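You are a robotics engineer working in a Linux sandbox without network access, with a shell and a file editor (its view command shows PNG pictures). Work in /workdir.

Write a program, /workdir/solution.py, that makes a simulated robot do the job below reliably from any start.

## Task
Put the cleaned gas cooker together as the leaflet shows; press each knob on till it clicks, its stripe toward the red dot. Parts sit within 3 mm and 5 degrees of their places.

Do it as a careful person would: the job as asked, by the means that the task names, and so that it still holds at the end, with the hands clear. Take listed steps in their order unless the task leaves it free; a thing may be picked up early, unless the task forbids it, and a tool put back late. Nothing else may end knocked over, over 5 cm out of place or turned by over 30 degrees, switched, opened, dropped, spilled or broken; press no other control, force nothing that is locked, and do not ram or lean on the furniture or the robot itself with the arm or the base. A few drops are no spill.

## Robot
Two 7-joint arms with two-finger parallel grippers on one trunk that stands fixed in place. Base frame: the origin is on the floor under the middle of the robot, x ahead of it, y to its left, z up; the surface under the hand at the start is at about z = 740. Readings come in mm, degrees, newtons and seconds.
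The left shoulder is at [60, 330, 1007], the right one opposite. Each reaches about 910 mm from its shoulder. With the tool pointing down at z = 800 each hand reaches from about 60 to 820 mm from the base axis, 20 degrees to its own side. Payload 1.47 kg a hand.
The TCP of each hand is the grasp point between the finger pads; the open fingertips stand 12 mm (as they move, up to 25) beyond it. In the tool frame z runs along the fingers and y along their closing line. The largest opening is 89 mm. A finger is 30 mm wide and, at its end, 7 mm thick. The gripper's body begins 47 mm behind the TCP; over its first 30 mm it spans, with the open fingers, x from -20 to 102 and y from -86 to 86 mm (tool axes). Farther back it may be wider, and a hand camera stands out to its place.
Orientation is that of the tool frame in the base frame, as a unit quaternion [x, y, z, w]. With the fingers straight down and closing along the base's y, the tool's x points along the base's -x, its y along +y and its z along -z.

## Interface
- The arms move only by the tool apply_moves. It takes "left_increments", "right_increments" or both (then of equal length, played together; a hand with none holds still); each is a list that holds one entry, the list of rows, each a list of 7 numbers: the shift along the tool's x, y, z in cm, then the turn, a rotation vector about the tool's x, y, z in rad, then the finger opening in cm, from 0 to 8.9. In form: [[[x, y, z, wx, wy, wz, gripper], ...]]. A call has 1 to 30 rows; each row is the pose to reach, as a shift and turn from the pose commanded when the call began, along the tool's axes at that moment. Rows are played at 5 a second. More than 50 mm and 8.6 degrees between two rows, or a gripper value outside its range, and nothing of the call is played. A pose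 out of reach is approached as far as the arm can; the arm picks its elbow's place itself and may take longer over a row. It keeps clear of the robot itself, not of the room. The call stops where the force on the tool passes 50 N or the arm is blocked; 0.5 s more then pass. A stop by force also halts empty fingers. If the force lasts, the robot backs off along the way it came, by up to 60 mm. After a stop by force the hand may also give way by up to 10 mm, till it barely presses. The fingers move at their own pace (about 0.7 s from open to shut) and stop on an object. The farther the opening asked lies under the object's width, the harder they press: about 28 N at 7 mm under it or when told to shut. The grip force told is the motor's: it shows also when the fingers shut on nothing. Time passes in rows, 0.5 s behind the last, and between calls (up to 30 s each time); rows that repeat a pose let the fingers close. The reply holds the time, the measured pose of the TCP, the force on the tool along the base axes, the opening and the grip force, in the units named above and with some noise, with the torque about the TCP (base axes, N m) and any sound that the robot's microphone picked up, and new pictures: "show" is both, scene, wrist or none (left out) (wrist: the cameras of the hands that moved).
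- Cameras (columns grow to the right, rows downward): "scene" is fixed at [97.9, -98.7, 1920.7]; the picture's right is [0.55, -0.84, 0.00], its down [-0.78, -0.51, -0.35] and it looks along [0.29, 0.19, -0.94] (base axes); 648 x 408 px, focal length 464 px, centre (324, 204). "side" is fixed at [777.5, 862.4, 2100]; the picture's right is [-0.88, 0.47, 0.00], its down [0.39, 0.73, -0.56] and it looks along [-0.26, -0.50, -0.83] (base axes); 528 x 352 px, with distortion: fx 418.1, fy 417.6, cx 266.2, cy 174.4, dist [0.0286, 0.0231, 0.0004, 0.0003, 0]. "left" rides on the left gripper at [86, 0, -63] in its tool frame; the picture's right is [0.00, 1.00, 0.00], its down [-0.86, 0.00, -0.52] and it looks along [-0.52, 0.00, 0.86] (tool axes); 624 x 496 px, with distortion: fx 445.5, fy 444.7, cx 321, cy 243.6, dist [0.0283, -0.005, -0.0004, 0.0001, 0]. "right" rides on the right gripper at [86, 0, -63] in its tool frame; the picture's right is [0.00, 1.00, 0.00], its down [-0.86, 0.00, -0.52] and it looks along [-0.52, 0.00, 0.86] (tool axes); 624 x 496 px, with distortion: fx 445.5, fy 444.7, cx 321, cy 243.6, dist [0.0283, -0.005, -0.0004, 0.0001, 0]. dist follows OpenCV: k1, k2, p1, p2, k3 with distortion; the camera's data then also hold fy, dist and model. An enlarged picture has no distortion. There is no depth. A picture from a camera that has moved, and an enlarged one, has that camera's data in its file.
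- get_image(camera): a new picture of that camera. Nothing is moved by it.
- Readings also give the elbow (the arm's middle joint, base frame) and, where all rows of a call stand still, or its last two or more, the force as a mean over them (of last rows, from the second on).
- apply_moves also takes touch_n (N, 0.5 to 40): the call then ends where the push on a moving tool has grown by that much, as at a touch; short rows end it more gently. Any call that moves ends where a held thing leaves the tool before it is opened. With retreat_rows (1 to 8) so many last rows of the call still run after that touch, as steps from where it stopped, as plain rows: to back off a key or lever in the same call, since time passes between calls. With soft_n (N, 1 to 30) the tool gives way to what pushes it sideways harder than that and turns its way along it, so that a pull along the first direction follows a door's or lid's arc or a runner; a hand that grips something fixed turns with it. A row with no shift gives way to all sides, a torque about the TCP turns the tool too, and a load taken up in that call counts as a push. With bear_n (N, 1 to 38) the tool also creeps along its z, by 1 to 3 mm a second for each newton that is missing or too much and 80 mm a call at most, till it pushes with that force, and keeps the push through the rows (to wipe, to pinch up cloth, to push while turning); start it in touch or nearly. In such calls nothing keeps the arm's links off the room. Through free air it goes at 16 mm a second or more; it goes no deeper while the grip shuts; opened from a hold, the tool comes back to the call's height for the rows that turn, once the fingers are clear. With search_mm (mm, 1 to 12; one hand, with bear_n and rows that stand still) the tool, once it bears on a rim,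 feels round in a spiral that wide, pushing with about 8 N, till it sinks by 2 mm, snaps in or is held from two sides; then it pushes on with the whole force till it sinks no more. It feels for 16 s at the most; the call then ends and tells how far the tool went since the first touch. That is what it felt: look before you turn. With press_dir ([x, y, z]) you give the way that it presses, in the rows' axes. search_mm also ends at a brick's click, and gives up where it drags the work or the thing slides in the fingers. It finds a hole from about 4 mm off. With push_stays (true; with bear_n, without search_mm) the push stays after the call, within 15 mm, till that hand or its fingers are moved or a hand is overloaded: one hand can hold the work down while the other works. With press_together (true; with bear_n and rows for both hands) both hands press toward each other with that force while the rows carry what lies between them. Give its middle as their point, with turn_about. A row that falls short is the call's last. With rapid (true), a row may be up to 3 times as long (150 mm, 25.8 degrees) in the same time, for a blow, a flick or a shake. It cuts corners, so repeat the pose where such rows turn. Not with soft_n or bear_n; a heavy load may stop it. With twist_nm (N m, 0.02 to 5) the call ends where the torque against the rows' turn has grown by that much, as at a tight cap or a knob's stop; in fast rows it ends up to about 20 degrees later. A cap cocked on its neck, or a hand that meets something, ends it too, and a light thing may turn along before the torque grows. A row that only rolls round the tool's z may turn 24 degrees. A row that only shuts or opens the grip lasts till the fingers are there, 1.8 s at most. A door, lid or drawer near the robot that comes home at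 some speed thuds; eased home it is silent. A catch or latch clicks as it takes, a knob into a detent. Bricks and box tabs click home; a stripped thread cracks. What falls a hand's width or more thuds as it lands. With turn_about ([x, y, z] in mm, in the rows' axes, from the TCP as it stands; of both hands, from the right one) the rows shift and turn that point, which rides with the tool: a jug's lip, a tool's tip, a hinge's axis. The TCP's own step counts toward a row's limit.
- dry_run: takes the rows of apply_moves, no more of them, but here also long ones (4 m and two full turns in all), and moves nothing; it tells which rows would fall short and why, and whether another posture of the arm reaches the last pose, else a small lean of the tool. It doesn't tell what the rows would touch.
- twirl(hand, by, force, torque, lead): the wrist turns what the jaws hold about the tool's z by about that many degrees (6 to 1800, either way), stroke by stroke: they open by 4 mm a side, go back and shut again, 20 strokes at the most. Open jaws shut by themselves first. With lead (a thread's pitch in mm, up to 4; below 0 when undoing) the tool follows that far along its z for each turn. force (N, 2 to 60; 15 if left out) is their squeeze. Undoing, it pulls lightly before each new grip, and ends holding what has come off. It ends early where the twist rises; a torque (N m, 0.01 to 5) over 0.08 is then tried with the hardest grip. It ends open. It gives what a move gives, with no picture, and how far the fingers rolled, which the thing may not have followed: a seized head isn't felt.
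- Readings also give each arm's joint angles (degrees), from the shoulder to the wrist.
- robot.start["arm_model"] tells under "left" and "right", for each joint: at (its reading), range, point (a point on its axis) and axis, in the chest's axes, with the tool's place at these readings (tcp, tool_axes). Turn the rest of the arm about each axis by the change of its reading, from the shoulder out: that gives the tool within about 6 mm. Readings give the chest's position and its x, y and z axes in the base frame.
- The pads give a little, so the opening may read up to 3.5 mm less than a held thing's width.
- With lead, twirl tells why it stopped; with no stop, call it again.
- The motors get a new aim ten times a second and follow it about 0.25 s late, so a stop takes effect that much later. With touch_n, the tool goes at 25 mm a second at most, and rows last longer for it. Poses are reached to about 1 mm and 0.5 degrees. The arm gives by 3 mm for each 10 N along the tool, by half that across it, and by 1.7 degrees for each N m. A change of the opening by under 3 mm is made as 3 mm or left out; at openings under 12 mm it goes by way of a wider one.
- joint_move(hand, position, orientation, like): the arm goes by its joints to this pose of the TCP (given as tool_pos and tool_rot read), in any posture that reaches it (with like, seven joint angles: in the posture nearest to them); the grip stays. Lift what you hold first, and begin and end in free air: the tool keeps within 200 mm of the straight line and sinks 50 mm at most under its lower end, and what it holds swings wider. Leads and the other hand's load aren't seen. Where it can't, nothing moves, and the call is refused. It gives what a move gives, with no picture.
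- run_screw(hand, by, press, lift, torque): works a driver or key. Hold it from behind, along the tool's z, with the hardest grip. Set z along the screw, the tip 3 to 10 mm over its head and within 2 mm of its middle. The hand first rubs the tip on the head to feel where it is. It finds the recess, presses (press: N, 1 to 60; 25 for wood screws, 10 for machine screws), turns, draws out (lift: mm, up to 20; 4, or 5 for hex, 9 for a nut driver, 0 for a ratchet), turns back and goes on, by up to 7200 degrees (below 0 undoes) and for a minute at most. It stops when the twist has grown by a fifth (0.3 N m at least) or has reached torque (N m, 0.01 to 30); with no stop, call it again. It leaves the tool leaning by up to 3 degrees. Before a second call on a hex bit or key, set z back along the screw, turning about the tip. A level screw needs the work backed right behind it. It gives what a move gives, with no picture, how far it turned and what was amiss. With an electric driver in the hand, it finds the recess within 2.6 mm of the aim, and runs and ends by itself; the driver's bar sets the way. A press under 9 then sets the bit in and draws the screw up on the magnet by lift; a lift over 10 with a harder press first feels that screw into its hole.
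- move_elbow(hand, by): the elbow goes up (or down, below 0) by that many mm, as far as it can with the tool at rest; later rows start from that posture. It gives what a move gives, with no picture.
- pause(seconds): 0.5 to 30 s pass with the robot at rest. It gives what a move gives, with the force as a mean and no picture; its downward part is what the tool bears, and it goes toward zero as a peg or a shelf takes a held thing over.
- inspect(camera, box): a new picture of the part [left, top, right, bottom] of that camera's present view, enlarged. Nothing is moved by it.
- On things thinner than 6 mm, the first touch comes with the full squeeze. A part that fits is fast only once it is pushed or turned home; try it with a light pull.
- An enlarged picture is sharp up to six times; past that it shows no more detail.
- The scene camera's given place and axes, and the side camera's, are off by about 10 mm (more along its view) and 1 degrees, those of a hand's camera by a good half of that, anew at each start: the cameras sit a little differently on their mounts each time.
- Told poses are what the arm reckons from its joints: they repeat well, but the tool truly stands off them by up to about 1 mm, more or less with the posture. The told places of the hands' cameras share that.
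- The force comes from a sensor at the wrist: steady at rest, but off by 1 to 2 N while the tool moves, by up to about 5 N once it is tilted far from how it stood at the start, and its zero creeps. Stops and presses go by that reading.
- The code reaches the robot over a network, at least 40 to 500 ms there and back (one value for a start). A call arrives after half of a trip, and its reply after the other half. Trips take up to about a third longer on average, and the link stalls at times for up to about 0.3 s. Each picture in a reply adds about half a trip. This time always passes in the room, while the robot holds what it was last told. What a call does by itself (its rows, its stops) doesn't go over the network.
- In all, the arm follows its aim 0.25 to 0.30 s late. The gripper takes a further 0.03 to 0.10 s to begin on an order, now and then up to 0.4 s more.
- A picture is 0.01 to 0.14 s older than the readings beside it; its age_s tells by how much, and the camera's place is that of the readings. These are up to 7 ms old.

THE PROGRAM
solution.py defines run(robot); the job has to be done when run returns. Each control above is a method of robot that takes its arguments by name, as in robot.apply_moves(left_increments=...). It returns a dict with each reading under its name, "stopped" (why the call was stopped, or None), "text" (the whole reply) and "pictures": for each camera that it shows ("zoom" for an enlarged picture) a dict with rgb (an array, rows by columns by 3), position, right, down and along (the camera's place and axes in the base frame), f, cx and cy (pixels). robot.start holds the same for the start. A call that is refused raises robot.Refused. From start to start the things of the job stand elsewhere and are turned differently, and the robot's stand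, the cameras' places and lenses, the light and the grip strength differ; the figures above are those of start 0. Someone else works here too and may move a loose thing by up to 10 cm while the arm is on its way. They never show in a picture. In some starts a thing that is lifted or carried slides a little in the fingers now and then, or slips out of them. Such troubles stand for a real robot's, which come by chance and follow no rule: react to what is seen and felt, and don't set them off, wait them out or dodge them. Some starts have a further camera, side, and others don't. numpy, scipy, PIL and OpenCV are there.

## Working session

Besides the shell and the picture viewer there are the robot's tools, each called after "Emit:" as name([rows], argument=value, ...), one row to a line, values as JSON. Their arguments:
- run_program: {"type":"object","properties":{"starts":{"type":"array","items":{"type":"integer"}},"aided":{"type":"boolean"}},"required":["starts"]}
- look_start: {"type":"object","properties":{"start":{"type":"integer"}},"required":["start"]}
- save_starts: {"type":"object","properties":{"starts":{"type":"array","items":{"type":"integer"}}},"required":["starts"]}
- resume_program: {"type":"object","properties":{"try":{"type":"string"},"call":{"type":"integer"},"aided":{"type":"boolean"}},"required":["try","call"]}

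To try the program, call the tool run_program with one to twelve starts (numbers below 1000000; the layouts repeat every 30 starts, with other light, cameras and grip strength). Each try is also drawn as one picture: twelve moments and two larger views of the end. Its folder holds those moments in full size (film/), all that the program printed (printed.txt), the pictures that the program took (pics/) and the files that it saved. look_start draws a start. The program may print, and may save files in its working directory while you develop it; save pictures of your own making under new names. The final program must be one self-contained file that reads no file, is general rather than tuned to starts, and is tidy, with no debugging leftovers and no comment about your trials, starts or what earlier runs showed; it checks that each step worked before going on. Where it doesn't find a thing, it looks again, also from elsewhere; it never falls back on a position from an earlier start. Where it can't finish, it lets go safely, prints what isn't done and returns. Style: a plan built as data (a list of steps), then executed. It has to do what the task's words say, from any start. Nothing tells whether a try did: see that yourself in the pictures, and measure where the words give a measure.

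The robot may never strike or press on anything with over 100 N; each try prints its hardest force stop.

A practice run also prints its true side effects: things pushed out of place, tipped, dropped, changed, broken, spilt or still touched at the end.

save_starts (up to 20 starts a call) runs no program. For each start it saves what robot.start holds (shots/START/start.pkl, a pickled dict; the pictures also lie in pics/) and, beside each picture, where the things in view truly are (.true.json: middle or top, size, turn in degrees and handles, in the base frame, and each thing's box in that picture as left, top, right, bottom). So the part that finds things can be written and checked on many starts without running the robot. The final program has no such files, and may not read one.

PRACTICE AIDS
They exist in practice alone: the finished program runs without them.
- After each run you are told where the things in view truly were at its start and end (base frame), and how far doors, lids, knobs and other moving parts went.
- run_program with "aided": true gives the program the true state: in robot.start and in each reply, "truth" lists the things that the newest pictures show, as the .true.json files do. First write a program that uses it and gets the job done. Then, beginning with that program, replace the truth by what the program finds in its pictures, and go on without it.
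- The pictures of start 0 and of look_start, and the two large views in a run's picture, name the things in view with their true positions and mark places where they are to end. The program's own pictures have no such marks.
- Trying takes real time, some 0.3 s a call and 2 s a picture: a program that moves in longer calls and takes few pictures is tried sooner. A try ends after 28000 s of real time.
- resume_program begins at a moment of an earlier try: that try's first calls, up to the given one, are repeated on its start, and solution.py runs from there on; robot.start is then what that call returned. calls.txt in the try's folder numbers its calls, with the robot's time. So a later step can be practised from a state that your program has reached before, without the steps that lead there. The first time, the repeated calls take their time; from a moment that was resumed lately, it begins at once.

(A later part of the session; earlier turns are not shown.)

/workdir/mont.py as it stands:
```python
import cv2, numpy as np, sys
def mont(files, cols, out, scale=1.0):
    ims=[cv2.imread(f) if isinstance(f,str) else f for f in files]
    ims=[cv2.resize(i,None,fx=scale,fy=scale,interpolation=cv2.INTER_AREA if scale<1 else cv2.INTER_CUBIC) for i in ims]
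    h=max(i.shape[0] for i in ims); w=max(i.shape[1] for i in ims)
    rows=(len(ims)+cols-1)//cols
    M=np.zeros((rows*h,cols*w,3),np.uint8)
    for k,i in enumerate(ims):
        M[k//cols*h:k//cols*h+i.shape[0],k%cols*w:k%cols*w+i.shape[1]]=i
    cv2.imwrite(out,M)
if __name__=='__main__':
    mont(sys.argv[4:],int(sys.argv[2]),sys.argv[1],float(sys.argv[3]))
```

View /workdir/v/a.png

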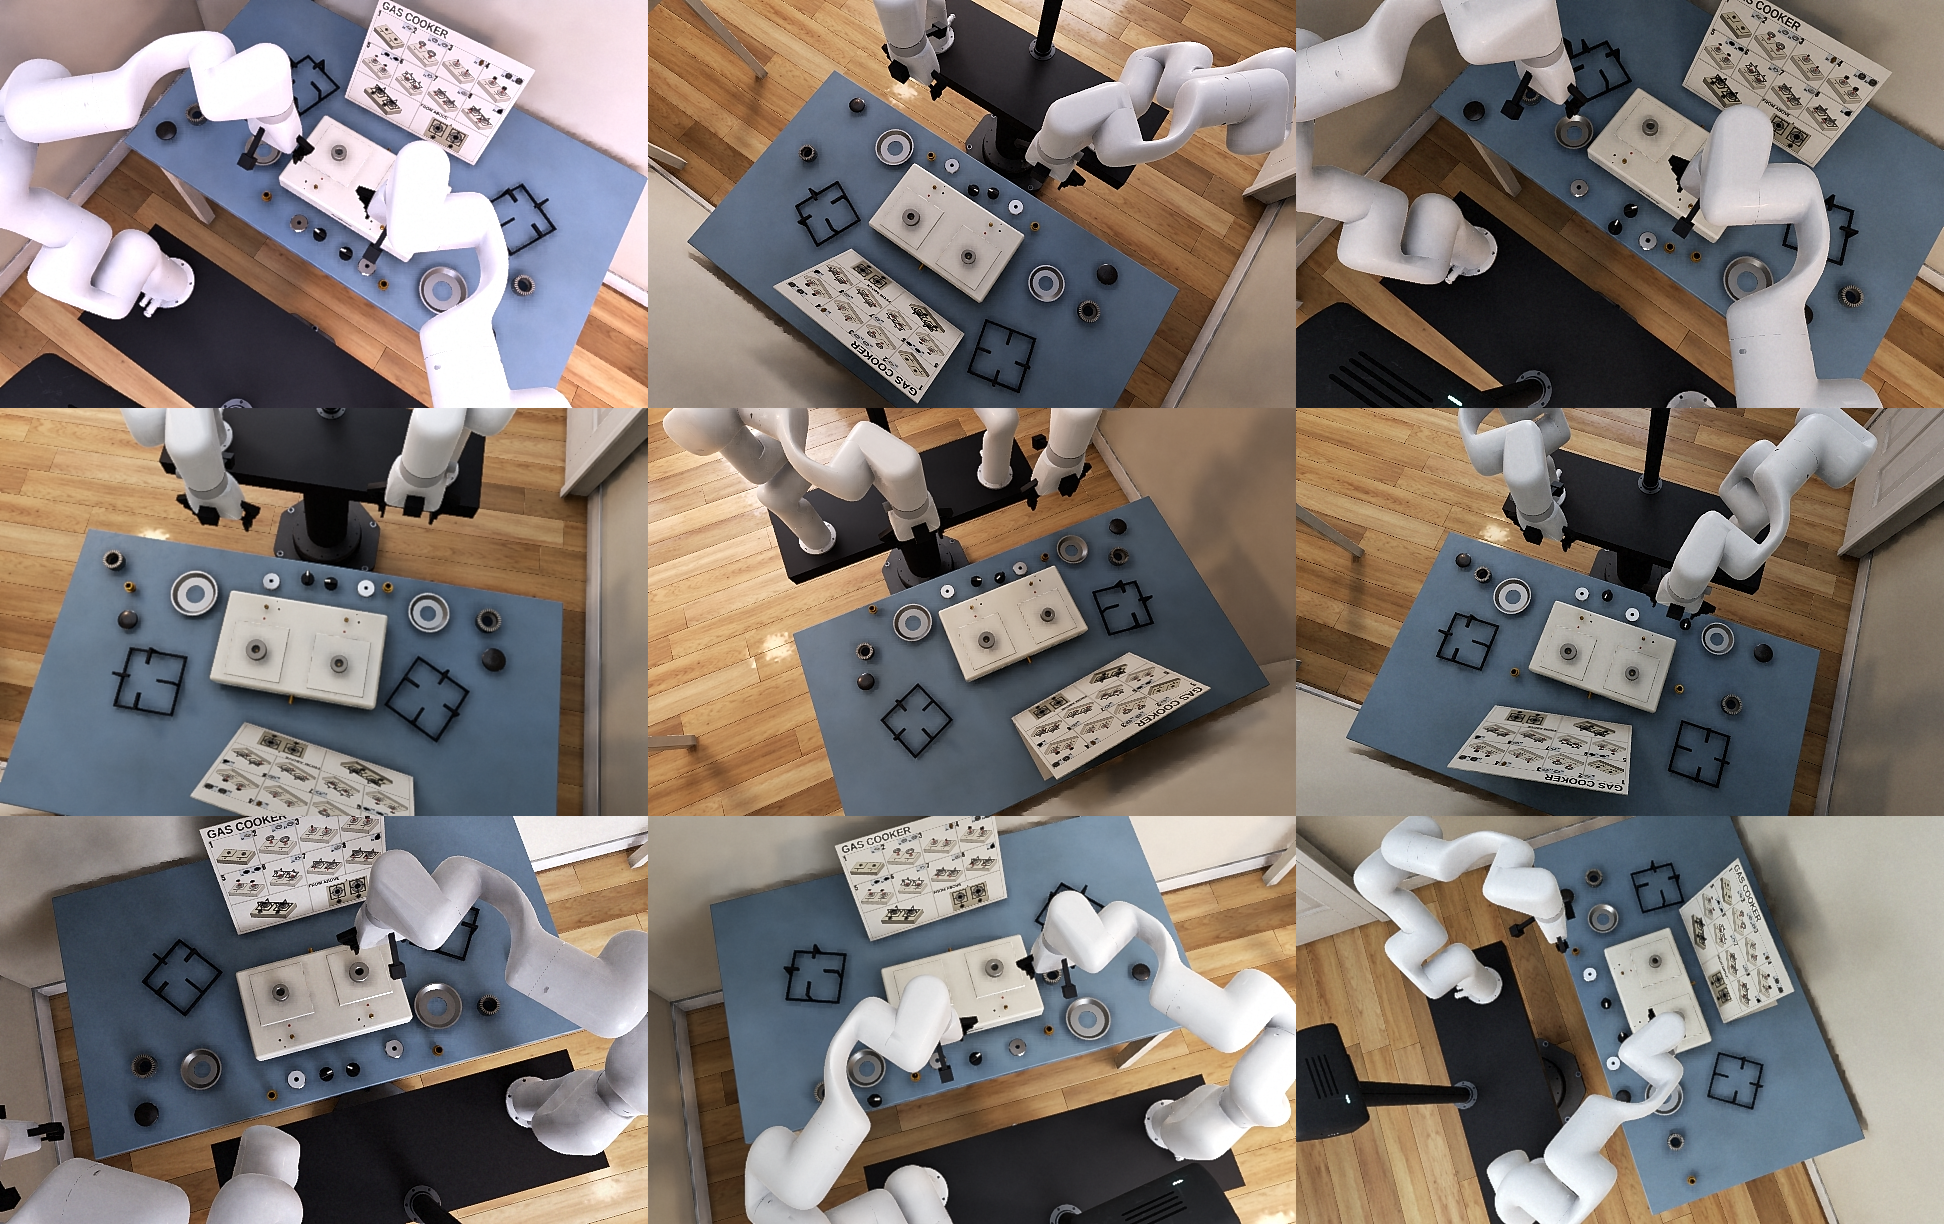

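```bash
cd /workdir; python3 - <<'E'
import pickle
for s in range(20):
    d=pickle.load(open(f'shots/{s}/start.pkl','rb'))
    print(s,d['left_tool_pos'],d['left_tool_rot'],d['left_joint angles'],d['left_gripper_width'])
    print('  ',d['right_tool_pos'],d['right_tool_rot'],d['right_joint angles'],d['chest position'], list(d['pictures']), d['pictures']['left']['f'],d['pictures']['left']['rgb'].shape, d['pictures']['scene']['position'], d['pictures']['scene']['f'])
E
cat > solution.py <<'E'
import numpy as np
def run(robot):
    r=robot.inspect(camera='scene',box=[340,0,540,170])
    print(r['text'])
    r=robot.inspect(camera='scene',box=[355,0,460,80])
    r=robot.inspect(camera='scene',box=[430,30,535,110])
    r=robot.inspect(camera='scene',box=[345,45,450,125])
    r=robot.inspect(camera='scene',box=[410,85,515,165])
    print({k:v for k,v in r['pictures']['zoom'].items() if k!='rgb'}, r['pictures']['zoom']['rgb'].shape)
    print(robot.start.get('truth'))
    print([a for a in dir(robot)])
E
```

```text
0 [412.6, 209.0, 1057.2] [-0.001, 1.0, 0.0, 0.0] [78.3, -32.8, -45.5, 121.6, -22.9, 83.2, -139.3] 88.8
   [384.3, -76.3, 1081.0] [0.0, 1.0, 0.0, 0.0] [42.7, -13.1, -4.1, 111.9, -0.9, 81.1, -141.1] [-0.1, -0.1, 1006.9] ['scene', 'right', 'left', 'side'] 445.5 (496, 624, 3) [  97.9  -98.7 1920.7] 463.8
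1 [384.0, 257.5, 1055.9] [0.0, 1.0, 0.001, 0.002] [80.8, -48.9, -45.2, 127.0, -32.5, 91.5, -133.7] 88.8
   [380.6, -91.4, 1110.9] [0.0, 1.0, 0.0, 0.0] [47.0, -14.9, -8.7, 108.6, -2.3, 86.1, -141.2] [0.0, 0.2, 1007.1] ['scene', 'right', 'left', 'side'] 445.5 (496, 624, 3) [ 715.1  304.5 1920.9] 395.4
2 [380.3, 264.0, 1116.0] [0.0, 1.0, 0.0, 0.0] [59.1, -35.7, -31.7, 118.2, -17.9, 93.0, -148.5] 88.8
   [382.4, -82.4, 1109.8] [-0.001, 1.0, 0.0, 0.0] [43.2, -13.5, -4.9, 107.6, -1.1, 85.9, -141.6] [-0.1, -0.2, 1006.9] ['scene', 'right', 'left', 'side'] 445.5 (496, 624, 3) [  72.9 -112.6 1916.9] 475.1
3 [396.7, 237.7, 1073.7] [0.002, 1.0, 0.004, 0.0] [35.3, -26.2, -15.4, 123.5, -7.2, 82.1, -157.7] 88.7
   [441.5, -137.0, 1006.7] [-0.001, 1.0, 0.0, 0.0] [61.7, -11.2, -32.3, 120.4, -6.3, 69.2, -148.0] [-0.0, -0.1, 1007.1] ['scene', 'right', 'left', 'side'] 445.5 (496, 624, 3) [ 871.7  163.5 1903.9] 461.9
4 [416.7, 294.0, 1116.5] [-0.001, 1.0, 0.001, 0.001] [81.1, -43.1, -47.5, 112.2, -30.8, 98.7, -142.5] 88.9
   [390.7, -30.7, 1094.4] [0.0, 1.0, 0.0, 0.0] [35.5, -6.2, 6.2, 102.8, 0.7, 83.4, -138.4] [-0.1, -0.2, 1006.7] ['scene', 'right', 'left', 'side'] 445.5 (496, 624, 3) [ 815.7  -81.6 1899.5] 374.4
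5 [418.6, 197.6, 1060.3] [-0.001, 1.0, 0.0, 0.0] [38.2, -19.6, -15.1, 120.5, -5.1, 78.5, -154.9] 88.8
   [362.6, -148.5, 1092.7] [0.0, 1.0, 0.0, 0.0] [58.3, -26.2, -20.8, 119.5, -9.1, 85.3, -139.8] [0.1, -0.1, 1007.1] ['scene', 'right', 'left', 'side'] 445.5 (496, 624, 3) [ 710.8  148.6 1976.5] 393.4
6 [252.5, 680.9, 1094.9] [0.001, 1.0, 0.001, 0.0] [-64.3, -15.0, 2.7, 111.5, 0.6, 83.4, 118.1] 88.9
   [462.1, -23.8, 1053.1] [0.0, 1.0, 0.0, 0.0] [28.8, 5.2, 9.0, 96.7, -0.8, 78.2, -142.1] [-0.0, -0.1, 1007.0] ['scene', 'right', 'left', 'side'] 445.5 (496, 624, 3) [ 164.7  153.7 1947.4] 481.9
7 [338.4, 197.3, 1116.1] [-0.001, 1.0, 0.0, 0.0] [75.1, -40.3, -31.3, 120.5, -19.7, 95.1, -131.5] 88.8
   [454.0, -91.2, 1049.8] [0.001, 1.0, 0.0, 0.0] [25.9, -3.7, 5.1, 107.5, 0.3, 76.2, -149.0] [0.1, 0.0, 1007.0] ['scene', 'right', 'left', 'side'] 445.5 (496, 624, 3) [  46.   188.6 2221.3] 560.5
8 [361.7, 288.3, 1105.1] [-0.001, 1.0, 0.0, 0.0] [69.3, -47.1, -36.6, 122.3, -26.2, 97.7, -141.3] 88.7
   [523.0, -71.0, 1025.9] [0.0, 1.0, -0.001, 0.001] [8.2, 11.0, 23.4, 94.7, -4.6, 75.2, -147.6] [-0.0, -0.2, 1006.8] ['scene', 'right', 'left', 'side'] 445.5 (496, 624, 3) [ 397.2 -176.2 2281.1] 467.1
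9 [372.6, 382.6, 1087.1] [0.0, 1.0, 0.0, 0.0] [-45.9, -35.7, 25.3, 125.4, 14.5, 87.7, 154.6] 88.8
   [390.6, 25.0, 1066.7] [0.0, 1.0, 0.0, 0.0] [20.7, 1.3, 26.7, 99.2, -0.6, 79.7, -132.5] [0.0, -0.1, 1006.9] ['scene', 'right', 'left', 'side'] 445.5 (496, 624, 3) [ 180.7  -65.2 1941.3] 347.4
10 [427.2, 178.0, 1045.1] [-0.001, 1.0, 0.0, 0.0] [39.4, -16.5, -14.7, 120.4, -4.2, 75.6, -153.6] 88.9
   [429.5, -173.5, 1047.0] [0.0, 1.0, -0.001, 0.001] [84.2, -26.3, -50.1, 118.8, -20.4, 79.5, -138.9] [0.0, 0.0, 1007.0] ['scene', 'right', 'left', 'side'] 445.5 (496, 624, 3) [ 677.5   99.  1994.9] 463.8
11 [440.9, 466.0, 1045.8] [0.0, 1.0, 0.0, 0.0] [-28.0, -14.7, 7.4, 119.1, 1.9, 75.4, 158.7] 88.9
   [390.7, -29.4, 1049.2] [0.0, 1.0, 0.0, -0.001] [38.7, -6.4, 3.3, 110.4, 0.4, 76.0, -138.1] [0.1, -0.0, 1007.2] ['scene', 'right', 'left', 'side'] 445.5 (496, 624, 3) [  19.4  242.7 2313.6] 560.5
12 [453.4, 259.6, 1086.4] [0.0, 1.0, 0.0, -0.001] [63.9, -22.5, -43.5, 112.5, -15.3, 84.5, -155.8] 88.7
   [440.7, -226.6, 1062.2] [0.0, 1.0, 0.0, -0.001] [95.8, -42.3, -57.2, 115.7, -34.4, 90.4, -133.4] [-0.1, -0.0, 1007.0] ['scene', 'right', 'left', 'side'] 445.5 (496, 624, 3) [ 160.9 -123.9 2273.5] 560.5
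13 [358.2, 159.0, 1109.0] [0.0, 1.0, 0.0, 0.0] [61.0, -28.2, -22.8, 117.7, -10.5, 88.6, -139.0] 88.9
   [525.5, -309.4, 1030.9] [0.003, 1.0, 0.001, -0.001] [-83.0, 30.9, 102.4, 107.5, -30.5, 81.3, -153.2] [-0.0, -0.0, 1007.1] ['scene', 'right', 'left', 'side'] 445.5 (496, 624, 3) [ 208.8 -493.9 2183. ] 487.9
14 [454.7, 440.1, 1107.4] [0.0, 1.0, 0.0, -0.001] [-69.8, -19.2, 44.4, 106.9, 13.3, 87.2, 152.3] 88.9
   [389.3, -38.0, 1070.4] [-0.002, 1.0, 0.0, 0.0] [37.7, -7.6, 3.5, 108.3, 0.5, 79.4, -139.0] [-0.2, 0.1, 1007.0] ['scene', 'right', 'left', 'side'] 445.5 (496, 624, 3) [ 663.5   15.3 1933.8] 475.0
15 [382.2, 260.0, 1078.7] [0.0, 1.0, 0.0, 0.0] [73.2, -43.2, -40.6, 123.9, -26.4, 91.4, -139.5] 88.8
   [515.1, -26.6, 1013.2] [0.001, 1.0, 0.0, 0.001] [11.4, 15.0, 25.9, 92.2, -6.8, 74.4, -141.6] [0.0, -0.0, 1007.1] ['scene', 'right', 'left', 'side'] 445.5 (496, 624, 3) [  17.2  140.  1905.4] 560.5
16 [410.4, 214.3, 1069.2] [-0.001, 1.0, 0.0, 0.0] [37.2, -22.3, -15.4, 121.2, -5.9, 80.4, -156.0] 88.8
   [436.8, -153.6, 1017.3] [0.0, 1.0, 0.0, 0.0] [83.2, -20.1, -50.9, 120.8, -16.2, 72.9, -141.1] [0.1, 0.1, 1006.9] ['scene', 'right', 'left', 'side'] 445.5 (496, 624, 3) [ 775.9 -111.5 1979.3] 416.8
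17 [434.5, 158.9, 1050.7] [0.001, 1.0, 0.001, 0.0] [40.0, -13.5, -13.7, 116.9, -3.3, 76.3, -152.6] 88.9
   [420.0, -194.5, 1073.5] [0.001, 1.0, -0.001, 0.0] [81.2, -29.9, -46.7, 117.0, -21.4, 84.9, -139.3] [0.2, 0.0, 1006.8] ['scene', 'right', 'left', 'side'] 445.5 (496, 624, 3) [ 920.1   32.5 1896. ] 498.4
18 [419.8, 195.6, 1066.9] [-0.001, 1.0, 0.001, 0.0] [85.5, -32.6, -49.4, 117.9, -24.3, 85.2, -136.7] 88.7
   [451.3, -103.3, 1048.1] [-0.002, 1.0, 0.0, 0.001] [30.1, -5.4, 0.0, 109.6, -0.1, 75.7, -150.1] [-0.0, -0.0, 1007.1] ['scene', 'right', 'left', 'side'] 445.5 (496, 624, 3) [ 224.1  143.3 1907.4] 472.1
19 [371.3, 276.0, 1084.7] [0.0, 1.0, 0.0, 0.0] [80.3, -51.9, -42.1, 123.9, -32.2, 98.1, -134.0] 88.9
   [516.5, -83.9, 1015.2] [0.0, 1.0, 0.0, 0.0] [3.6, 8.8, 26.7, 99.3, -4.1, 72.9, -148.7] [0.0, -0.2, 1007.0] ['scene', 'right', 'left', 'side'] 445.5 (496, 624, 3) [ 886.1    7.9 2288. ] 560.5
```

Emit:
run_program(starts=[0], aided=true)

```text
start 0: the program ran to its end; ended at 1 s after 5 calls; force stops 0; side effects: none; picture: runs/002_start0/film.png
truly, at the start (base frame, mm): small drip bowl middle [495.0, 347.0, 747.0], turned -126.0 degrees; brass mixing tube middle [382.0, 255.0, 756.0], turned 70.0 degrees; small burner crown middle [542.0, -425.0, 753.0], turned 146.0 degrees; small burner cap middle [381.0, -400.0, 748.0], turned -67.0 degrees; pan support middle [738.0, 374.0, 770.0], turned 72.0 degrees; chrome knob ring middle [371.0, 144.0, 744.0], turned -14.0 degrees; large drip bowl middle [420.0, -262.0, 747.0], turned -128.0 degrees; brass mixing tube middle [348.0, -127.0, 756.0], turned 137.0 degrees; large burner crown middle [478.0, 570.0, 753.0], turned 82.0 degrees; large burner cap middle [391.0, 613.0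, 748.0], turned 156.0 degrees; pan support middle [702.0, -338.0, 770.0], turned -28.0 degrees; chrome knob ring middle [370.0, -68.0, 744.0], turned -90.0 degrees; gas knob middle [374.0, 80.0, 753.0], turned -1.0 degrees; gas knob middle [368.0, -5.0, 753.0], turned 7.0 degrees; two-ring gas cooker middle [555.0, 50.0, 782.0], turned -90.0 degrees
truly, at the end (base frame, mm): small drip bowl middle [495.0, 347.0, 747.0], turned -126.0 degrees; brass mixing tube middle [382.0, 255.0, 756.0], turned 70.0 degrees; small burner crown middle [542.0, -425.0, 753.0], turned 146.0 degrees; small burner cap middle [381.0, -400.0, 748.0], turned -67.0 degrees; pan support middle [738.0, 374.0, 770.0], turned 72.0 degrees; chrome knob ring middle [371.0, 144.0, 744.0], turned -14.0 degrees; large drip bowl middle [420.0, -262.0, 747.0], turned -128.0 degrees; brass mixing tube middle [348.0, -127.0, 756.0], turned 137.0 degrees; large burner crown middle [478.0, 570.0, 753.0], turned 82.0 degrees; large burner cap middle [391.0, 613.0, 748.0], turned 156.0 degrees; pan support middle [702.0, -338.0, 770.0], turned -28.0 degrees; chrome knob ring middle [370.0, -68.0, 744.0], turned -90.0 degrees; gas knob middle [374.0, 80.0, 753.0], turned -1.0 degrees; gas knob middle [368.0, -5.0, 753.0], turned 7.0 degrees; two-ring gas cooker middle [555.0, 50.0, 782.0], turned -90.0 degrees
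0.0, 755.0]}, {'name': 'brass mixing tube', 'centre': [382.0, 255.0, 756.0], 'size': [27.0, 27.0, 32.0], 'yaw': 70.0, 'tilt': 0, 'foot_top_z': [740.0, 772.0]}, {'name': 'small burner crown', 'centre': [542.0, -425.0, 753.0], 'size': [51.0, 51.0, 26.0], 'yaw': 146.0, 'tilt': 0, 'foot_top_z': [740.0, 766.0]}, {'name': 'small burner cap', 'centre': [381.0, -400.0, 748.0], 'size': [51.0, 51.0, 16.0], 'yaw': -67.0, 'tilt': 0, 'foot_top_z': [740.0, 755.0]}, {'name': 'pan support', 'centre': [738.0, 374.0, 770.0], 'size': [152.0, 152.0, 60.0], 'yaw': 72.0, 'tilt': 0, 'foot_top_z': [740.0, 800.0]}, {'name': 'chrome knob ring', 'centre': [371.0, 144.0, 744.0], 'size': [48.0, 48.0, 8.0], 'yaw': -14.0, 'tilt': 0, 'foot_top_z': [740.0, 748.0]}, {'name': 'large drip bowl', 'centre': [420.0, -262.0, 747.0], 'size': [122.0, 122.0, 15.0], 'yaw': -128.0, 'tilt': 0, 'foot_top_z': [740.0, 755.0]}, {'name': 'brass mixing tube', 'centre': [348.0, -127.0, 756.0], 'size': [27.0, 27.0, 32.0], 'yaw': 137.0, 'tilt': 0, 'foot_top_z': [740.0, 772.0]}, {'name': 'large burner crown', 'centre': [478.0, 570.0, 753.0], 'size': [59.0, 59.0, 26.0], 'yaw': 82.0, 'tilt': 0, 'foot_top_z': [740.0, 766.0]}, {'name': 'large burner cap', 'centre': [391.0, 613.0, 748.0], 'size': [59.0, 59.0, 16.0], 'yaw': 156.0, 'tilt': 0, 'foot_top_z': [740.0, 755.0]}, {'name': 'pan support', 'centre': [702.0, -338.0, 770.0], 'size': [152.0, 152.0, 60.0], 'yaw': -28.0, 'tilt': 0, 'foot_top_z': [740.0, 800.0]}, {'name': 'chrome knob ring', 'centre': [370.0, -68.0, 744.0], 'size': [48.0, 48.0, 8.0], 'yaw': -90.0, 'tilt': 0, 'foot_top_z': [740.0, 748.0]}, {'name': 'gas knob', 'centre': [374.0, 80.0, 753.0], 'size': [36.0, 36.0, 27.0], 'yaw': -1.0, 'tilt': 0, 'foot_top_z': [740.0, 767.0]}, {'name': 'gas knob', 'centre': [368.0, -5.0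, 753.0], 'size': [36.0, 36.0, 27.0], 'yaw': 7.0, 'tilt': 0, 'foot_top_z': [740.0, 767.0]}, {'name': 'two-ring gas cooker', 'centre': [555.0, 50.0, 782.0], 'size': [400.0, 250.0, 84.0], 'yaw': -90.0, 'tilt': 0, 'foot_top_z': [740.0, 824.0]}]
['Refused', '__class__', '__delattr__', '__dict__', '__dir__', '__doc__', '__eq__', '__firstlineno__', '__format__', '__ge__', '__getattr__', '__getattribute__', '__getstate__', '__gt__', '__hash__', '__init__', '__init_subclass__', '__le__', '__lt__', '__module__', '__ne__', '__new__', '__reduce__', '__reduce_ex__', '__repr__', '__setattr__', '__sizeof__', '__static_attributes__', '__str__', '__subclasshook__', '__weakref__', '_answer', '_n', 'start']
```

```bash
cd /workdir; ls -R runs/002_start0; head -c 2500 runs/002_start0/printed.txt; cat runs/002_start0/calls.txt
```

```text
runs/002_start0:
calls.txt
film
film.png
pics
printed.txt
solution.py

runs/002_start0/film:
00_0s.png
01_0s.png
02_0s.png
03_0s.png
04_0s.png
05_0s.png
06_1s.png
07_1s.png
08_1s.png
09_1s.png
10_1s.png
11_1s.png

runs/002_start0/pics:
000_left.json
000_left.png
000_right.json
000_right.png
000_scene.json
000_scene.png
000_side.json
000_side.png
001_zoom.json
001_zoom.png
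002_zoom.json
002_zoom.png
003_zoom.json
003_zoom.png
004_zoom.json
004_zoom.png
005_zoom.json
005_zoom.png
2.40 times; it has an f, cx and cy of its own
{'position': array([  97.9,  -98.7, 1920.7]), 'right': array([ 0.5485, -0.8362,  0.    ]), 'down': array([-0.7826, -0.5133, -0.3521]), 'along': array([ 0.2944,  0.1931, -0.936 ]), 'f': 2365.2, 'cx': -382.3, 'cy': 606.9, 'age_s': 0.121} (408, 648, 3)
[{'name': 'small drip bowl', 'centre': [495.0, 347.0, 747.0], 'size': [104.0, 104.0, 15.0], 'yaw': -126.0, 'tilt': 0, 'foot_top_z': [740.0, 755.0]}, {'name': 'brass mixing tube', 'centre': [382.0, 255.0, 756.0], 'size': [27.0, 27.0, 32.0], 'yaw': 70.0, 'tilt': 0, 'foot_top_z': [740.0, 772.0]}, {'name': 'small burner crown', 'centre': [542.0, -425.0, 753.0], 'size': [51.0, 51.0, 26.0], 'yaw': 146.0, 'tilt': 0, 'foot_top_z': [740.0, 766.0]}, {'name': 'small burner cap', 'centre': [381.0, -400.0, 748.0], 'size': [51.0, 51.0, 16.0], 'yaw': -67.0, 'tilt': 0, 'foot_top_z': [740.0, 755.0]}, {'name': 'pan support', 'centre': [738.0, 374.0, 770.0], 'size': [152.0, 152.0, 60.0], 'yaw': 72.0, 'tilt': 0, 'foot_top_z': [740.0, 800.0]}, {'name': 'chrome knob ring', 'centre': [371.0, 144.0, 744.0], 'size': [48.0, 48.0, 8.0], 'yaw': -14.0, 'tilt': 0, 'foot_top_z': [740.0, 748.0]}, {'name': 'large drip bowl', 'centre': [420.0, -262.0, 747.0], 'size': [122.0, 122.0, 15.0], 'yaw': -128.0, 'tilt': 0, 'foot_top_z': [740.0, 755.0]}, {'name': 'brass mixing tube', 'centre': [348.0, -127.0, 756.0], 'size': [27.0, 27.0, 32.0], 'yaw': 137.0, 'tilt': 0, 'foot_top_z': [740.0, 772.0]}, {'name': 'large burner crown', 'centre': [478.0, 570.0, 753.0], 'size': [59.0, 59.0, 26.0], 'yaw': 82.0, 'tilt': 0, 'foot_top_z': [740.0, 766.0]}, {'name': 'large burner cap', 'centre': [391.0, 613.0, 748.0], 'size': [59.0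, 59.0, 16.0], 'yaw': 156.0, 'tilt': 0, 'foot_top_z': [740.0, 755.0]}, {'name': 'pan support', 'centre': [702.0, -338.0, 770.0], 'size': [152.0, 152.0, 60.0], 'yaw': -28.0, 'tilt': 0, 'foot_top_z': [740.0, 800.0]}, {'name': 'chrome knob ring', 'centre': [370.0, -68.0, 744.0], 'size': [48.0, 48.0, 8.0], 'yaw': -90.0, 'tilt': 0, 'foot_top_z': [740.0, 748.0]}, {'name': 'gas knob', 'centre': [374.0, 80.0, 753.0], 'size': [36.0, 36.0, 27.0], 'yaw': -1.0, 'tilt': 0, 'foot_top_z': [740.0, 767.0]}, {'name': 'gas knob', 'centre': [368.0, -5.0, 753.0], 'size': [36.0, 36.0, 27.0], 'yaw': 7.0, 'tilt': 0, 'foot_top_z': [740.0, 767.0]}, {'name': 'two-ring gas cooker', 'centre': [555.0, 50.0, 782.0], 'size': [400.0, 250.0, 84.0], 'yaw': -90.0, 'tilt': 0, 'foot_top_z': [740.0, 824.0]}]
['Refused', '__class__', '1 0.1 s inspect
2 0.3 s inspect
3 0.5 s inspect
4 0.7 s inspect
5 0.8 s inspect
```

```bash
cd /workdir; python3 mont.py v/a.png 2 1.5 runs/002_start0/pics/00[2-5]_zoom.png
```

```text
(no output)
```

View /workdir/v/a.png

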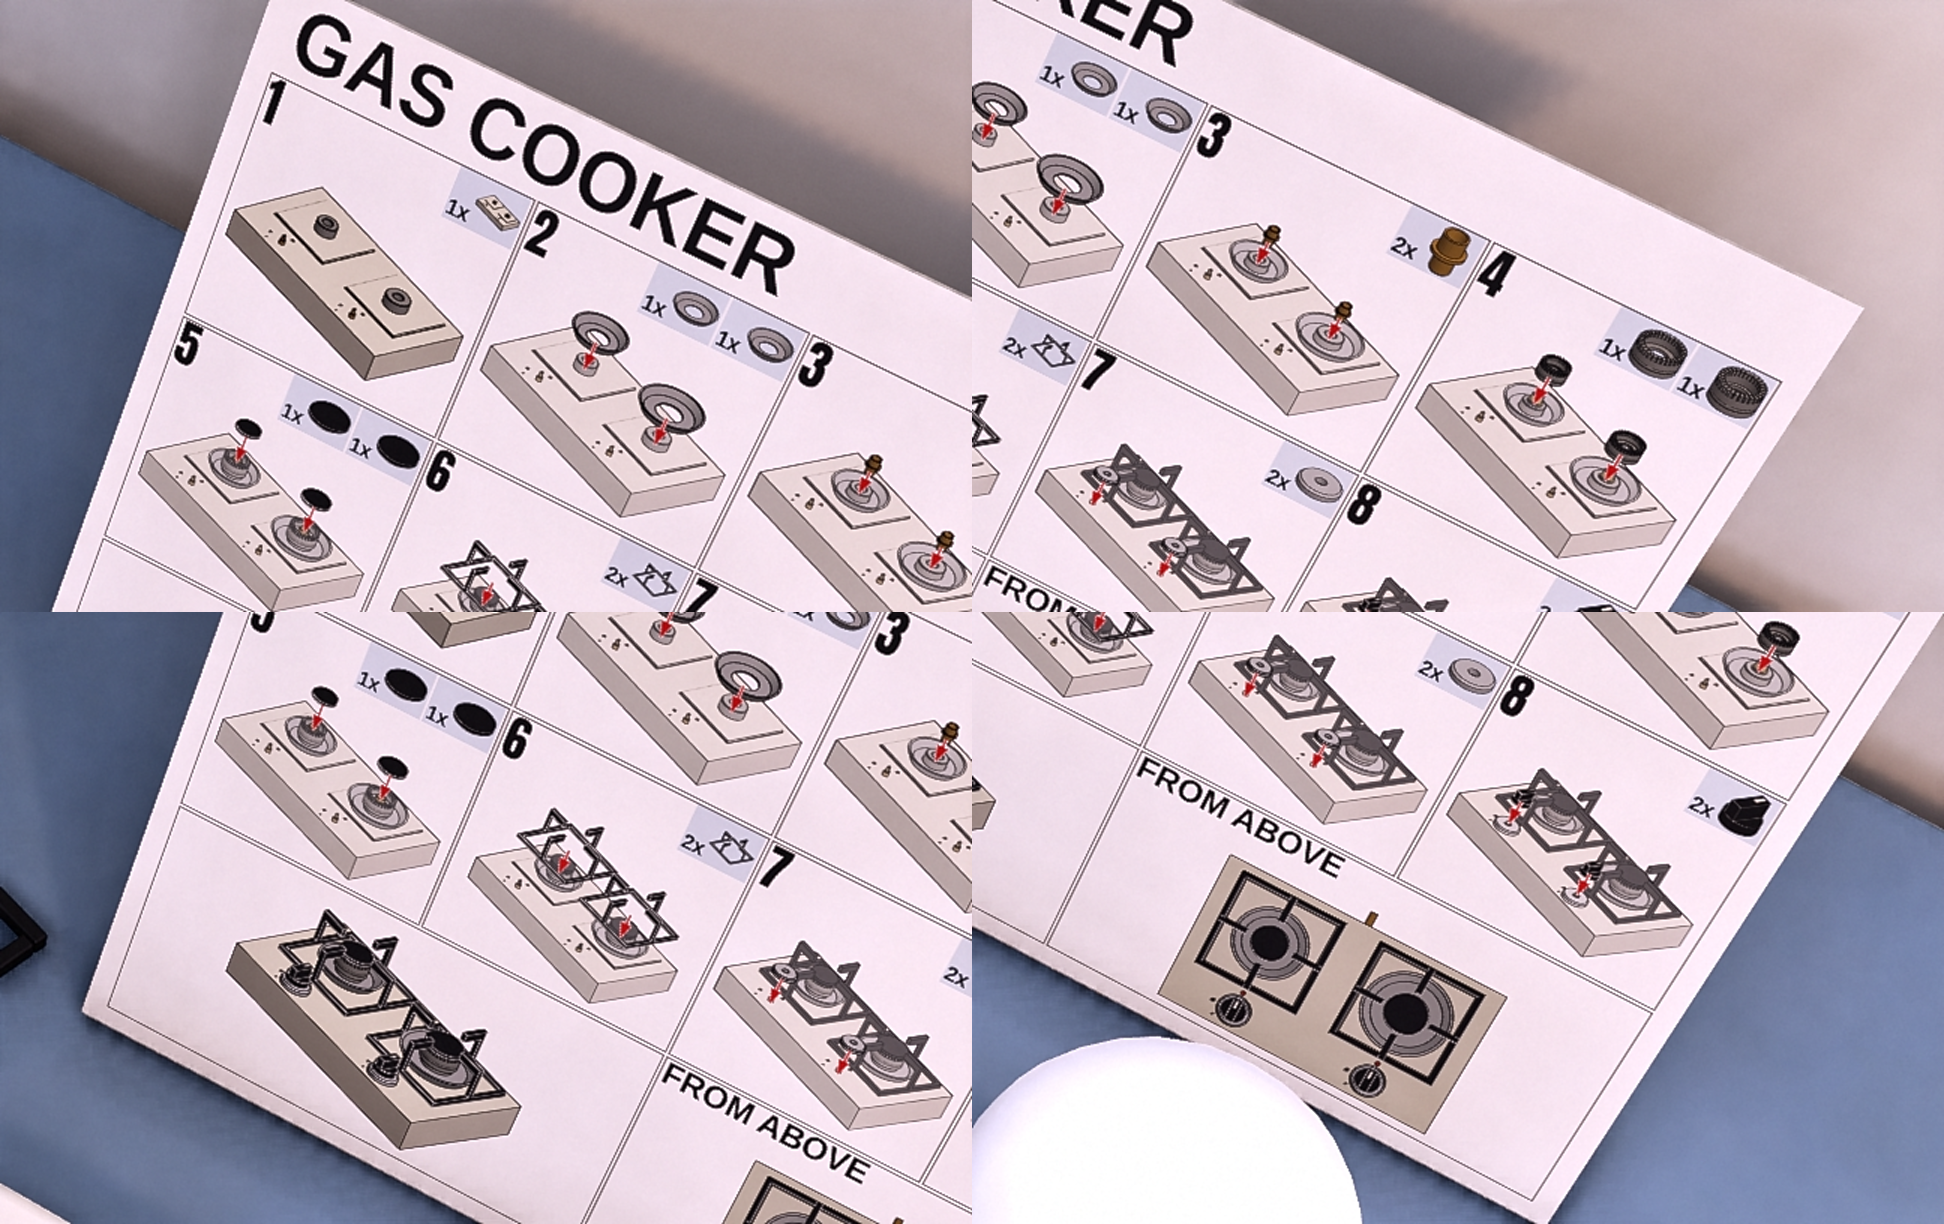

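View /workdir/runs/002_start0/film.png

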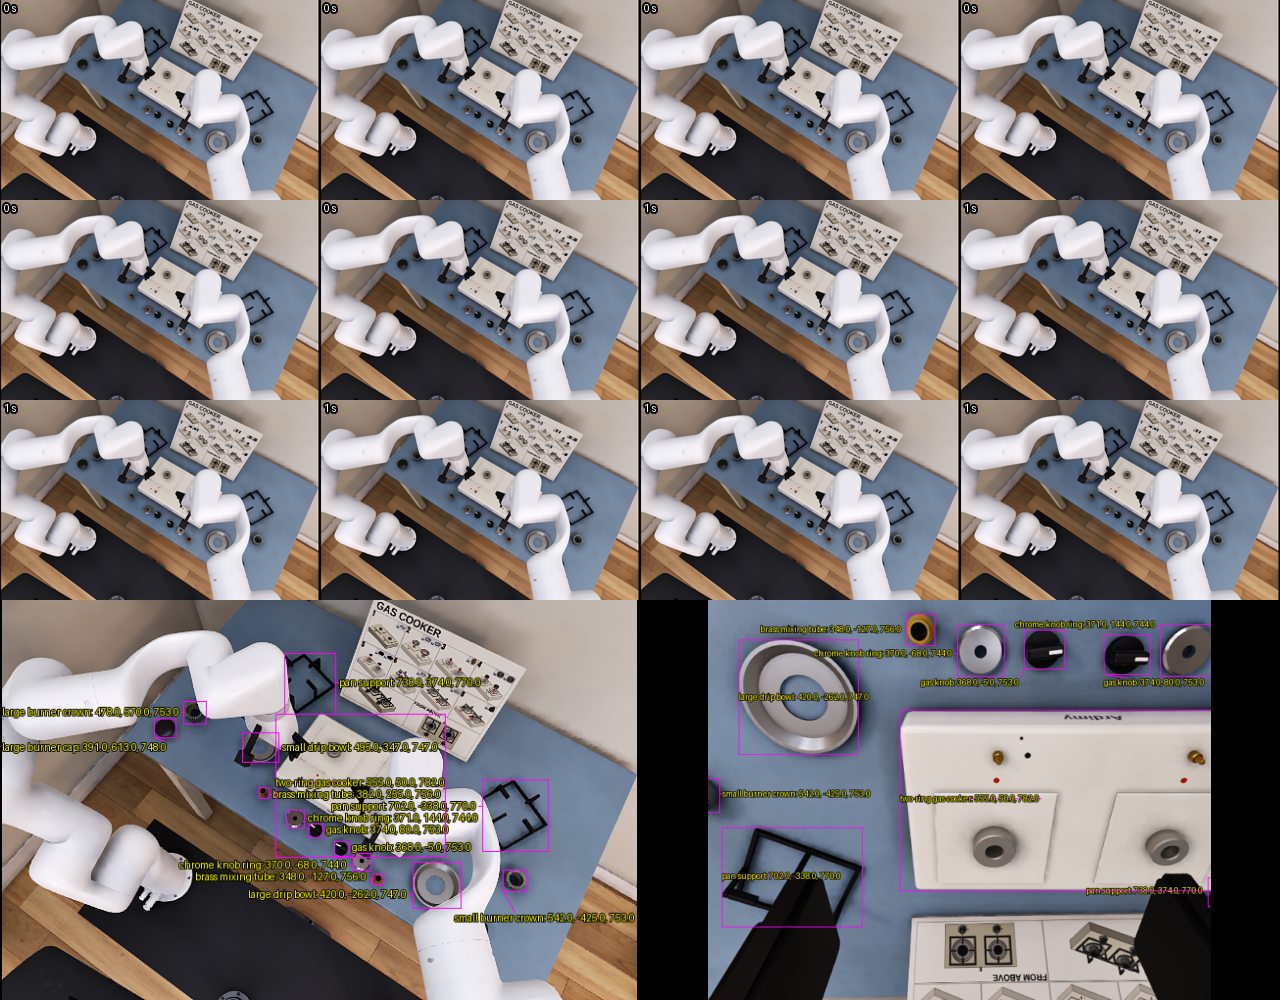

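```bash
cd /workdir; mkdir -p dev; cat > dev/lib0.py <<'E'
import numpy as np, pickle, cv2
from scipy.spatial.transform import Rotation as Rot, Slerp
def down(yaw, tilt=0):
    a=np.radians(yaw)
    R=np.array([[np.cos(a),np.sin(a),0],[np.sin(a),-np.cos(a),0],[0,0,-1]]).T
    return R@Rot.from_euler('y',tilt,degrees=True).as_matrix()
class Arm:
    def __init__(s,robot,side):
        s.robot=robot;s.side=side;s.take(robot.start);s.grip=s.width/10
    def take(s,r):
        s.r=r;s.p=np.array(r[s.side+'_tool_pos']);s.R=Rot.from_quat(r[s.side+'_tool_rot']).as_matrix()
        s.width=r[s.side+'_gripper_width'];s.q=r[s.side+'_joint angles'];s.F=np.array(r[s.side+'_wrist_force'])
        s.yaw=np.degrees(np.arctan2(s.R[1,0],s.R[0,0]))
    def rows(s,p,R,step=45,grip=None):
        d=s.R.T@(np.array(p,float)-s.p);w=Rot.from_matrix(s.R.T@R).as_rotvec()
        n=int(max(1,np.ceil(np.linalg.norm(d)/step),np.ceil(np.degrees(np.linalg.norm(w))/8)))
        return [[*(d/10*k/n),*(w*k/n),s.grip] for k in range(1,n+1)]
    def go(s,p,R=None,step=45,grip=None,hold=0,**kw):
        if grip is not None: s.grip=grip/10
        if R is None: R=s.R
        while True:
            rows=s.rows(p,R,step)
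            more=len(rows)>28
            rows=rows[:28]
            rows+=[rows[-1]]*hold
            r=s.robot.apply_moves(**{s.side+'_increments':[[[float(v) for v in x] for x in rows[:30]]]},**kw)
            s.take(r)
            if not more or r['stopped']: return r
    def joint(s,p,R,**kw):
        r=s.robot.joint_move(hand=s.side,position=[float(v) for v in p],orientation=[float(v) for v in Rot.from_matrix(R).as_quat()],**kw)
        s.take(r);return r
    def st(s): return f"{s.side} p={s.p} yaw={s.yaw:.1f} q={s.q} w={s.width} F={s.F} stopped={s.r['stopped']}"
LOG=[]
def shot(a,tag,box=None):
    r=a.robot.get_image(camera=a.side) if box is None else a.robot.inspect(camera=a.side,box=box)
    pic=list(r['pictures'].values())[0]
    LOG.append(dict(tag=tag,pic=pic,p=a.p,R=a.R,side=a.side,keys=list(r),w=a.width))
    return r
def dump(): pickle.dump(LOG,open('log.pkl','wb'))
E
cat > dev/e1.py <<'E'
def run(robot):
    L=Arm(robot,'left');Rr=Arm(robot,'right')
    r=Rr.go([350,-400,1080]);print(Rr.st());print(r['text'])
    r=robot.dry_run(left_increments=[[[0,0,0,0,0,3.0,8.9]]]);print(r['text'],list(r))
    r=robot.dry_run(left_increments=[[[0,0,0,0,0,-3.0,8.9]]]);print(r['text'])
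    r=robot.dry_run(left_increments=[[[-50,0,0,0,0,0,8.9]]]);print(r['text'])
    for yaw in (180,135,90,45,0,-45,-90):
        L.go([540,145,960],down(yaw));print(L.st()); r=shot(L,f'c{yaw}')
    print(r['text'],list(r))
    L.go([540,145,960],down(0))
    def look(name,xy,z,yaw,tilt,h=60):
        R=down(yaw,tilt)
        p=np.array([*xy,z])-R@np.array([0,0,79.])-R@np.array([-.52,0,.86])*h
        L.go([L.p[0],L.p[1],950]);L.go([p[0],p[1],950],R);L.go(p,R);print(name,L.st());shot(L,name);shot(L,name+'z',[321-104,243-83,321+104,243+83])
    look('spindle',(470,145),810,90,0)
    look('spindle2',(470,145),810,90,-25,100)
    look('burner',(580,145),815,90,-25,120)
    look('knob',(374,80),753,90,-20,100)
    look('ring',(371,144),745,90,-20,100)
    look('tube',(382,255),755,90,-20,100)
    look('bowl',(495,347),745,90,-20,160)
    look('crown',(478,570),753,90,-20,100)
    look('cap',(391,613),748,90,-20,100)
    look('pan',(738,374),770,90,-20,200)
    dump()
E
cat dev/lib0.py dev/e1.py > solution.py
```

```text
(no output)
```

Emit:
run_program(starts=[0])

```text
start 0: the program ran to its end; ended at 66 s after 69 calls; force stops 0; side effects: none; picture: runs/003_start0/film.png
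truly, at the start (base frame, mm): small drip bowl middle [495.0, 347.0, 747.0], turned -126.0 degrees; brass mixing tube middle [382.0, 255.0, 756.0], turned 70.0 degrees; small burner crown middle [542.0, -425.0, 753.0], turned 146.0 degrees; small burner cap middle [381.0, -400.0, 748.0], turned -67.0 degrees; pan support middle [738.0, 374.0, 770.0], turned 72.0 degrees; chrome knob ring middle [371.0, 144.0, 744.0], turned -14.0 degrees; large drip bowl middle [420.0, -262.0, 747.0], turned -128.0 degrees; brass mixing tube middle [348.0, -127.0, 756.0], turned 137.0 degrees; large burner crown middle [478.0, 570.0, 753.0], turned 82.0 degrees; large burner cap middle [391.0, 613.0, 748.0], turned 156.0 degrees; pan support middle [702.0, -338.0, 770.0], turned -28.0 degrees; chrome knob ring middle [370.0, -68.0, 744.0], turned -90.0 degrees; gas knob middle [374.0, 80.0, 753.0], turned -1.0 degrees; gas knob middle [368.0, -5.0, 753.0], turned 7.0 degrees; two-ring gas cooker middle [555.0, 50.0, 782.0], turned -90.0 degrees
truly, at the end (base frame, mm): small drip bowl middle [495.0, 347.0, 747.0], turned -126.0 degrees; brass mixing tube middle [382.0, 255.0, 756.0], turned 70.0 degrees; small burner crown middle [542.0, -425.0, 753.0], turned 146.0 degrees; small burner cap middle [381.0, -400.0, 748.0], turned -67.0 degrees; pan support middle [738.0, 374.0, 770.0], turned 72.0 degrees; chrome knob ring middle [371.0, 144.0, 744.0], turned -14.0 degrees; large drip bowl middle [420.0, -262.0, 747.0], turned -128.0 degrees; brass mixing tube middle [348.0, -127.0, 756.0], turned 137.0 degrees; large burner crown middle [478.0, 570.0, 753.0], turned 82.0 degrees; large burner cap middle [391.0, 613.0, 748.0], turned 156.0 degrees; pan support middle [702.0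, -338.0, 770.0], turned -28.0 degrees; chrome knob ring middle [370.0, -68.0, 744.0], turned -90.0 degrees; gas knob middle [374.0, 80.0, 753.0], turned -1.0 degrees; gas knob middle [368.0, -5.0, 753.0], turned 7.0 degrees
rm reaches the last pose) ['stopped', 'text', 'left hand would fall short', 'pictures']
every row is in reach
left hand would fall short: row 1 (row 1: the arm is stretched; short by 211.0 mm and 0.0 degrees; no clear posture reaches the last pose from here)
left p=[540.3 144.2 959.9] yaw=179.9 q=[80.4, 20.3, -66.9, 106.2, 20.3, 67.2, -173.5] w=88.8 F=[ 0.5 -0.6  0.1] stopped=None
left p=[539.1 145.1 960.3] yaw=135.0 q=[-47.9, 39.4, 86.8, 105.4, -41.0, 75.9, -175.3] w=88.8 F=[-0.1 -0.3  0. ] stopped=None
left p=[540.6 145.7 960.3] yaw=117.3 q=[-35.4, 88.9, 118.7, 100.8, -83.1, 117.9, -175.3] w=88.8 F=[ 0.  -0.2  0. ] stopped=None
left p=[540.5 145.8 960.1] yaw=116.8 q=[-31.9, 94.6, 123.9, 100.7, -88.4, 124.0, -175.4] w=88.8 F=[-0.1 -0.2  0. ] stopped=None
left p=[540.6 146.  959.8] yaw=116.8 q=[-32.0, 94.5, 123.8, 100.7, -88.5, 124.0, -175.5] w=88.8 F=[-0.1 -0.2  0.2] stopped=None
left p=[540.6 146.  959.7] yaw=116.8 q=[-32.0, 94.5, 123.8, 100.7, -88.5, 124.0, -175.5] w=88.8 F=[-0.1 -0.3  0.1] stopped=None
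left p=[539.6 144.7 960.4] yaw=-90.0 q=[-32.8, 92.9, 122.3, 100.7, -86.8, 122.3, -22.1] w=88.8 F=[0. 0. 0.] stopped=None
taken ['stopped', 'text', 'taken', 'pictures']
spindle left p=[469.2 176.3 940.8] yaw=90.1 q=[-45.7, 95.3, 120.8, 118.6, -78.9, 119.6, 164.6] w=88.8 F=[ 0.1 -0.3  0.1] stopped=None
spindle2 left p=[468.7 262.2 938.3] yaw=89.9 q=[-74.7, 105.2, 117.8, 127.3, -69.7, 101.1, 146.0] w=88.8 F=[ 0.2 -0.3 -0.1] stopped=None
burner left p=[580.1 278.5 953.4] yaw=89.8 q=[-63.2, 93.0, 113.7, 102.7, -68.3, 96.7, 134.5] w=88.8 F=[ 0.1 -0.2 -0.1] stopped=None
knob left p=[373.6 183.8 890.1] yaw=89.8 q=[-80.5, 96.6, 108.8, 148.4, -70.0, 86.7, 159.2] w=88.8 F=[ 0.  -0.1 -0.3] stopped=None
ring left p=[370.5 249.2 881.8] yaw=89.9 q=[-94.8, 94.8, 107.9, 150.6, -65.8, 86.3, 147.3] w=88.8 F=[ 0.  -0.1 -0.1] stopped=None
tube left p=[381.6 360.7 893. ] yaw=89.8 q=[-107.0, 96.8, 110.2, 143.5, -61.9, 94.9, 130.1] w=88.8 F=[ 0.3 -0.3  0. ] stopped=None
bowl left p=[494.3 499.1 920.6] yaw=90.2 q=[-93.8, 89.0, 109.0, 108.5, -63.0, 100.9, 111.1] w=88.8 F=[ 0.1  0.  -0.2] stopped=None
crown left p=[478.5 675.  890.5] yaw=90.0 q=[-93.9, 88.6, 106.2, 84.6, -69.8, 108.4, 86.9] w=88.8 F=[ 0.3 -0.7  0. ] stopped=None
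cap left p=[390.8 719.1 885.2] yaw=89.9 q=[-106.4, 90.8, 107.6, 90.2, -70.0, 112.3, 80.6] w=88.8 F=[ 0.  -0.1  0. ] stopped=None
pan left p=[661.9 592.7 948.7] yaw=90.2 q=[-42.3, 74.9, 96.5, 22.1, -69.4, 112.0, 77.8] w=88.8 F=[ 0.1 -0.1  0. ] stopped=None
```

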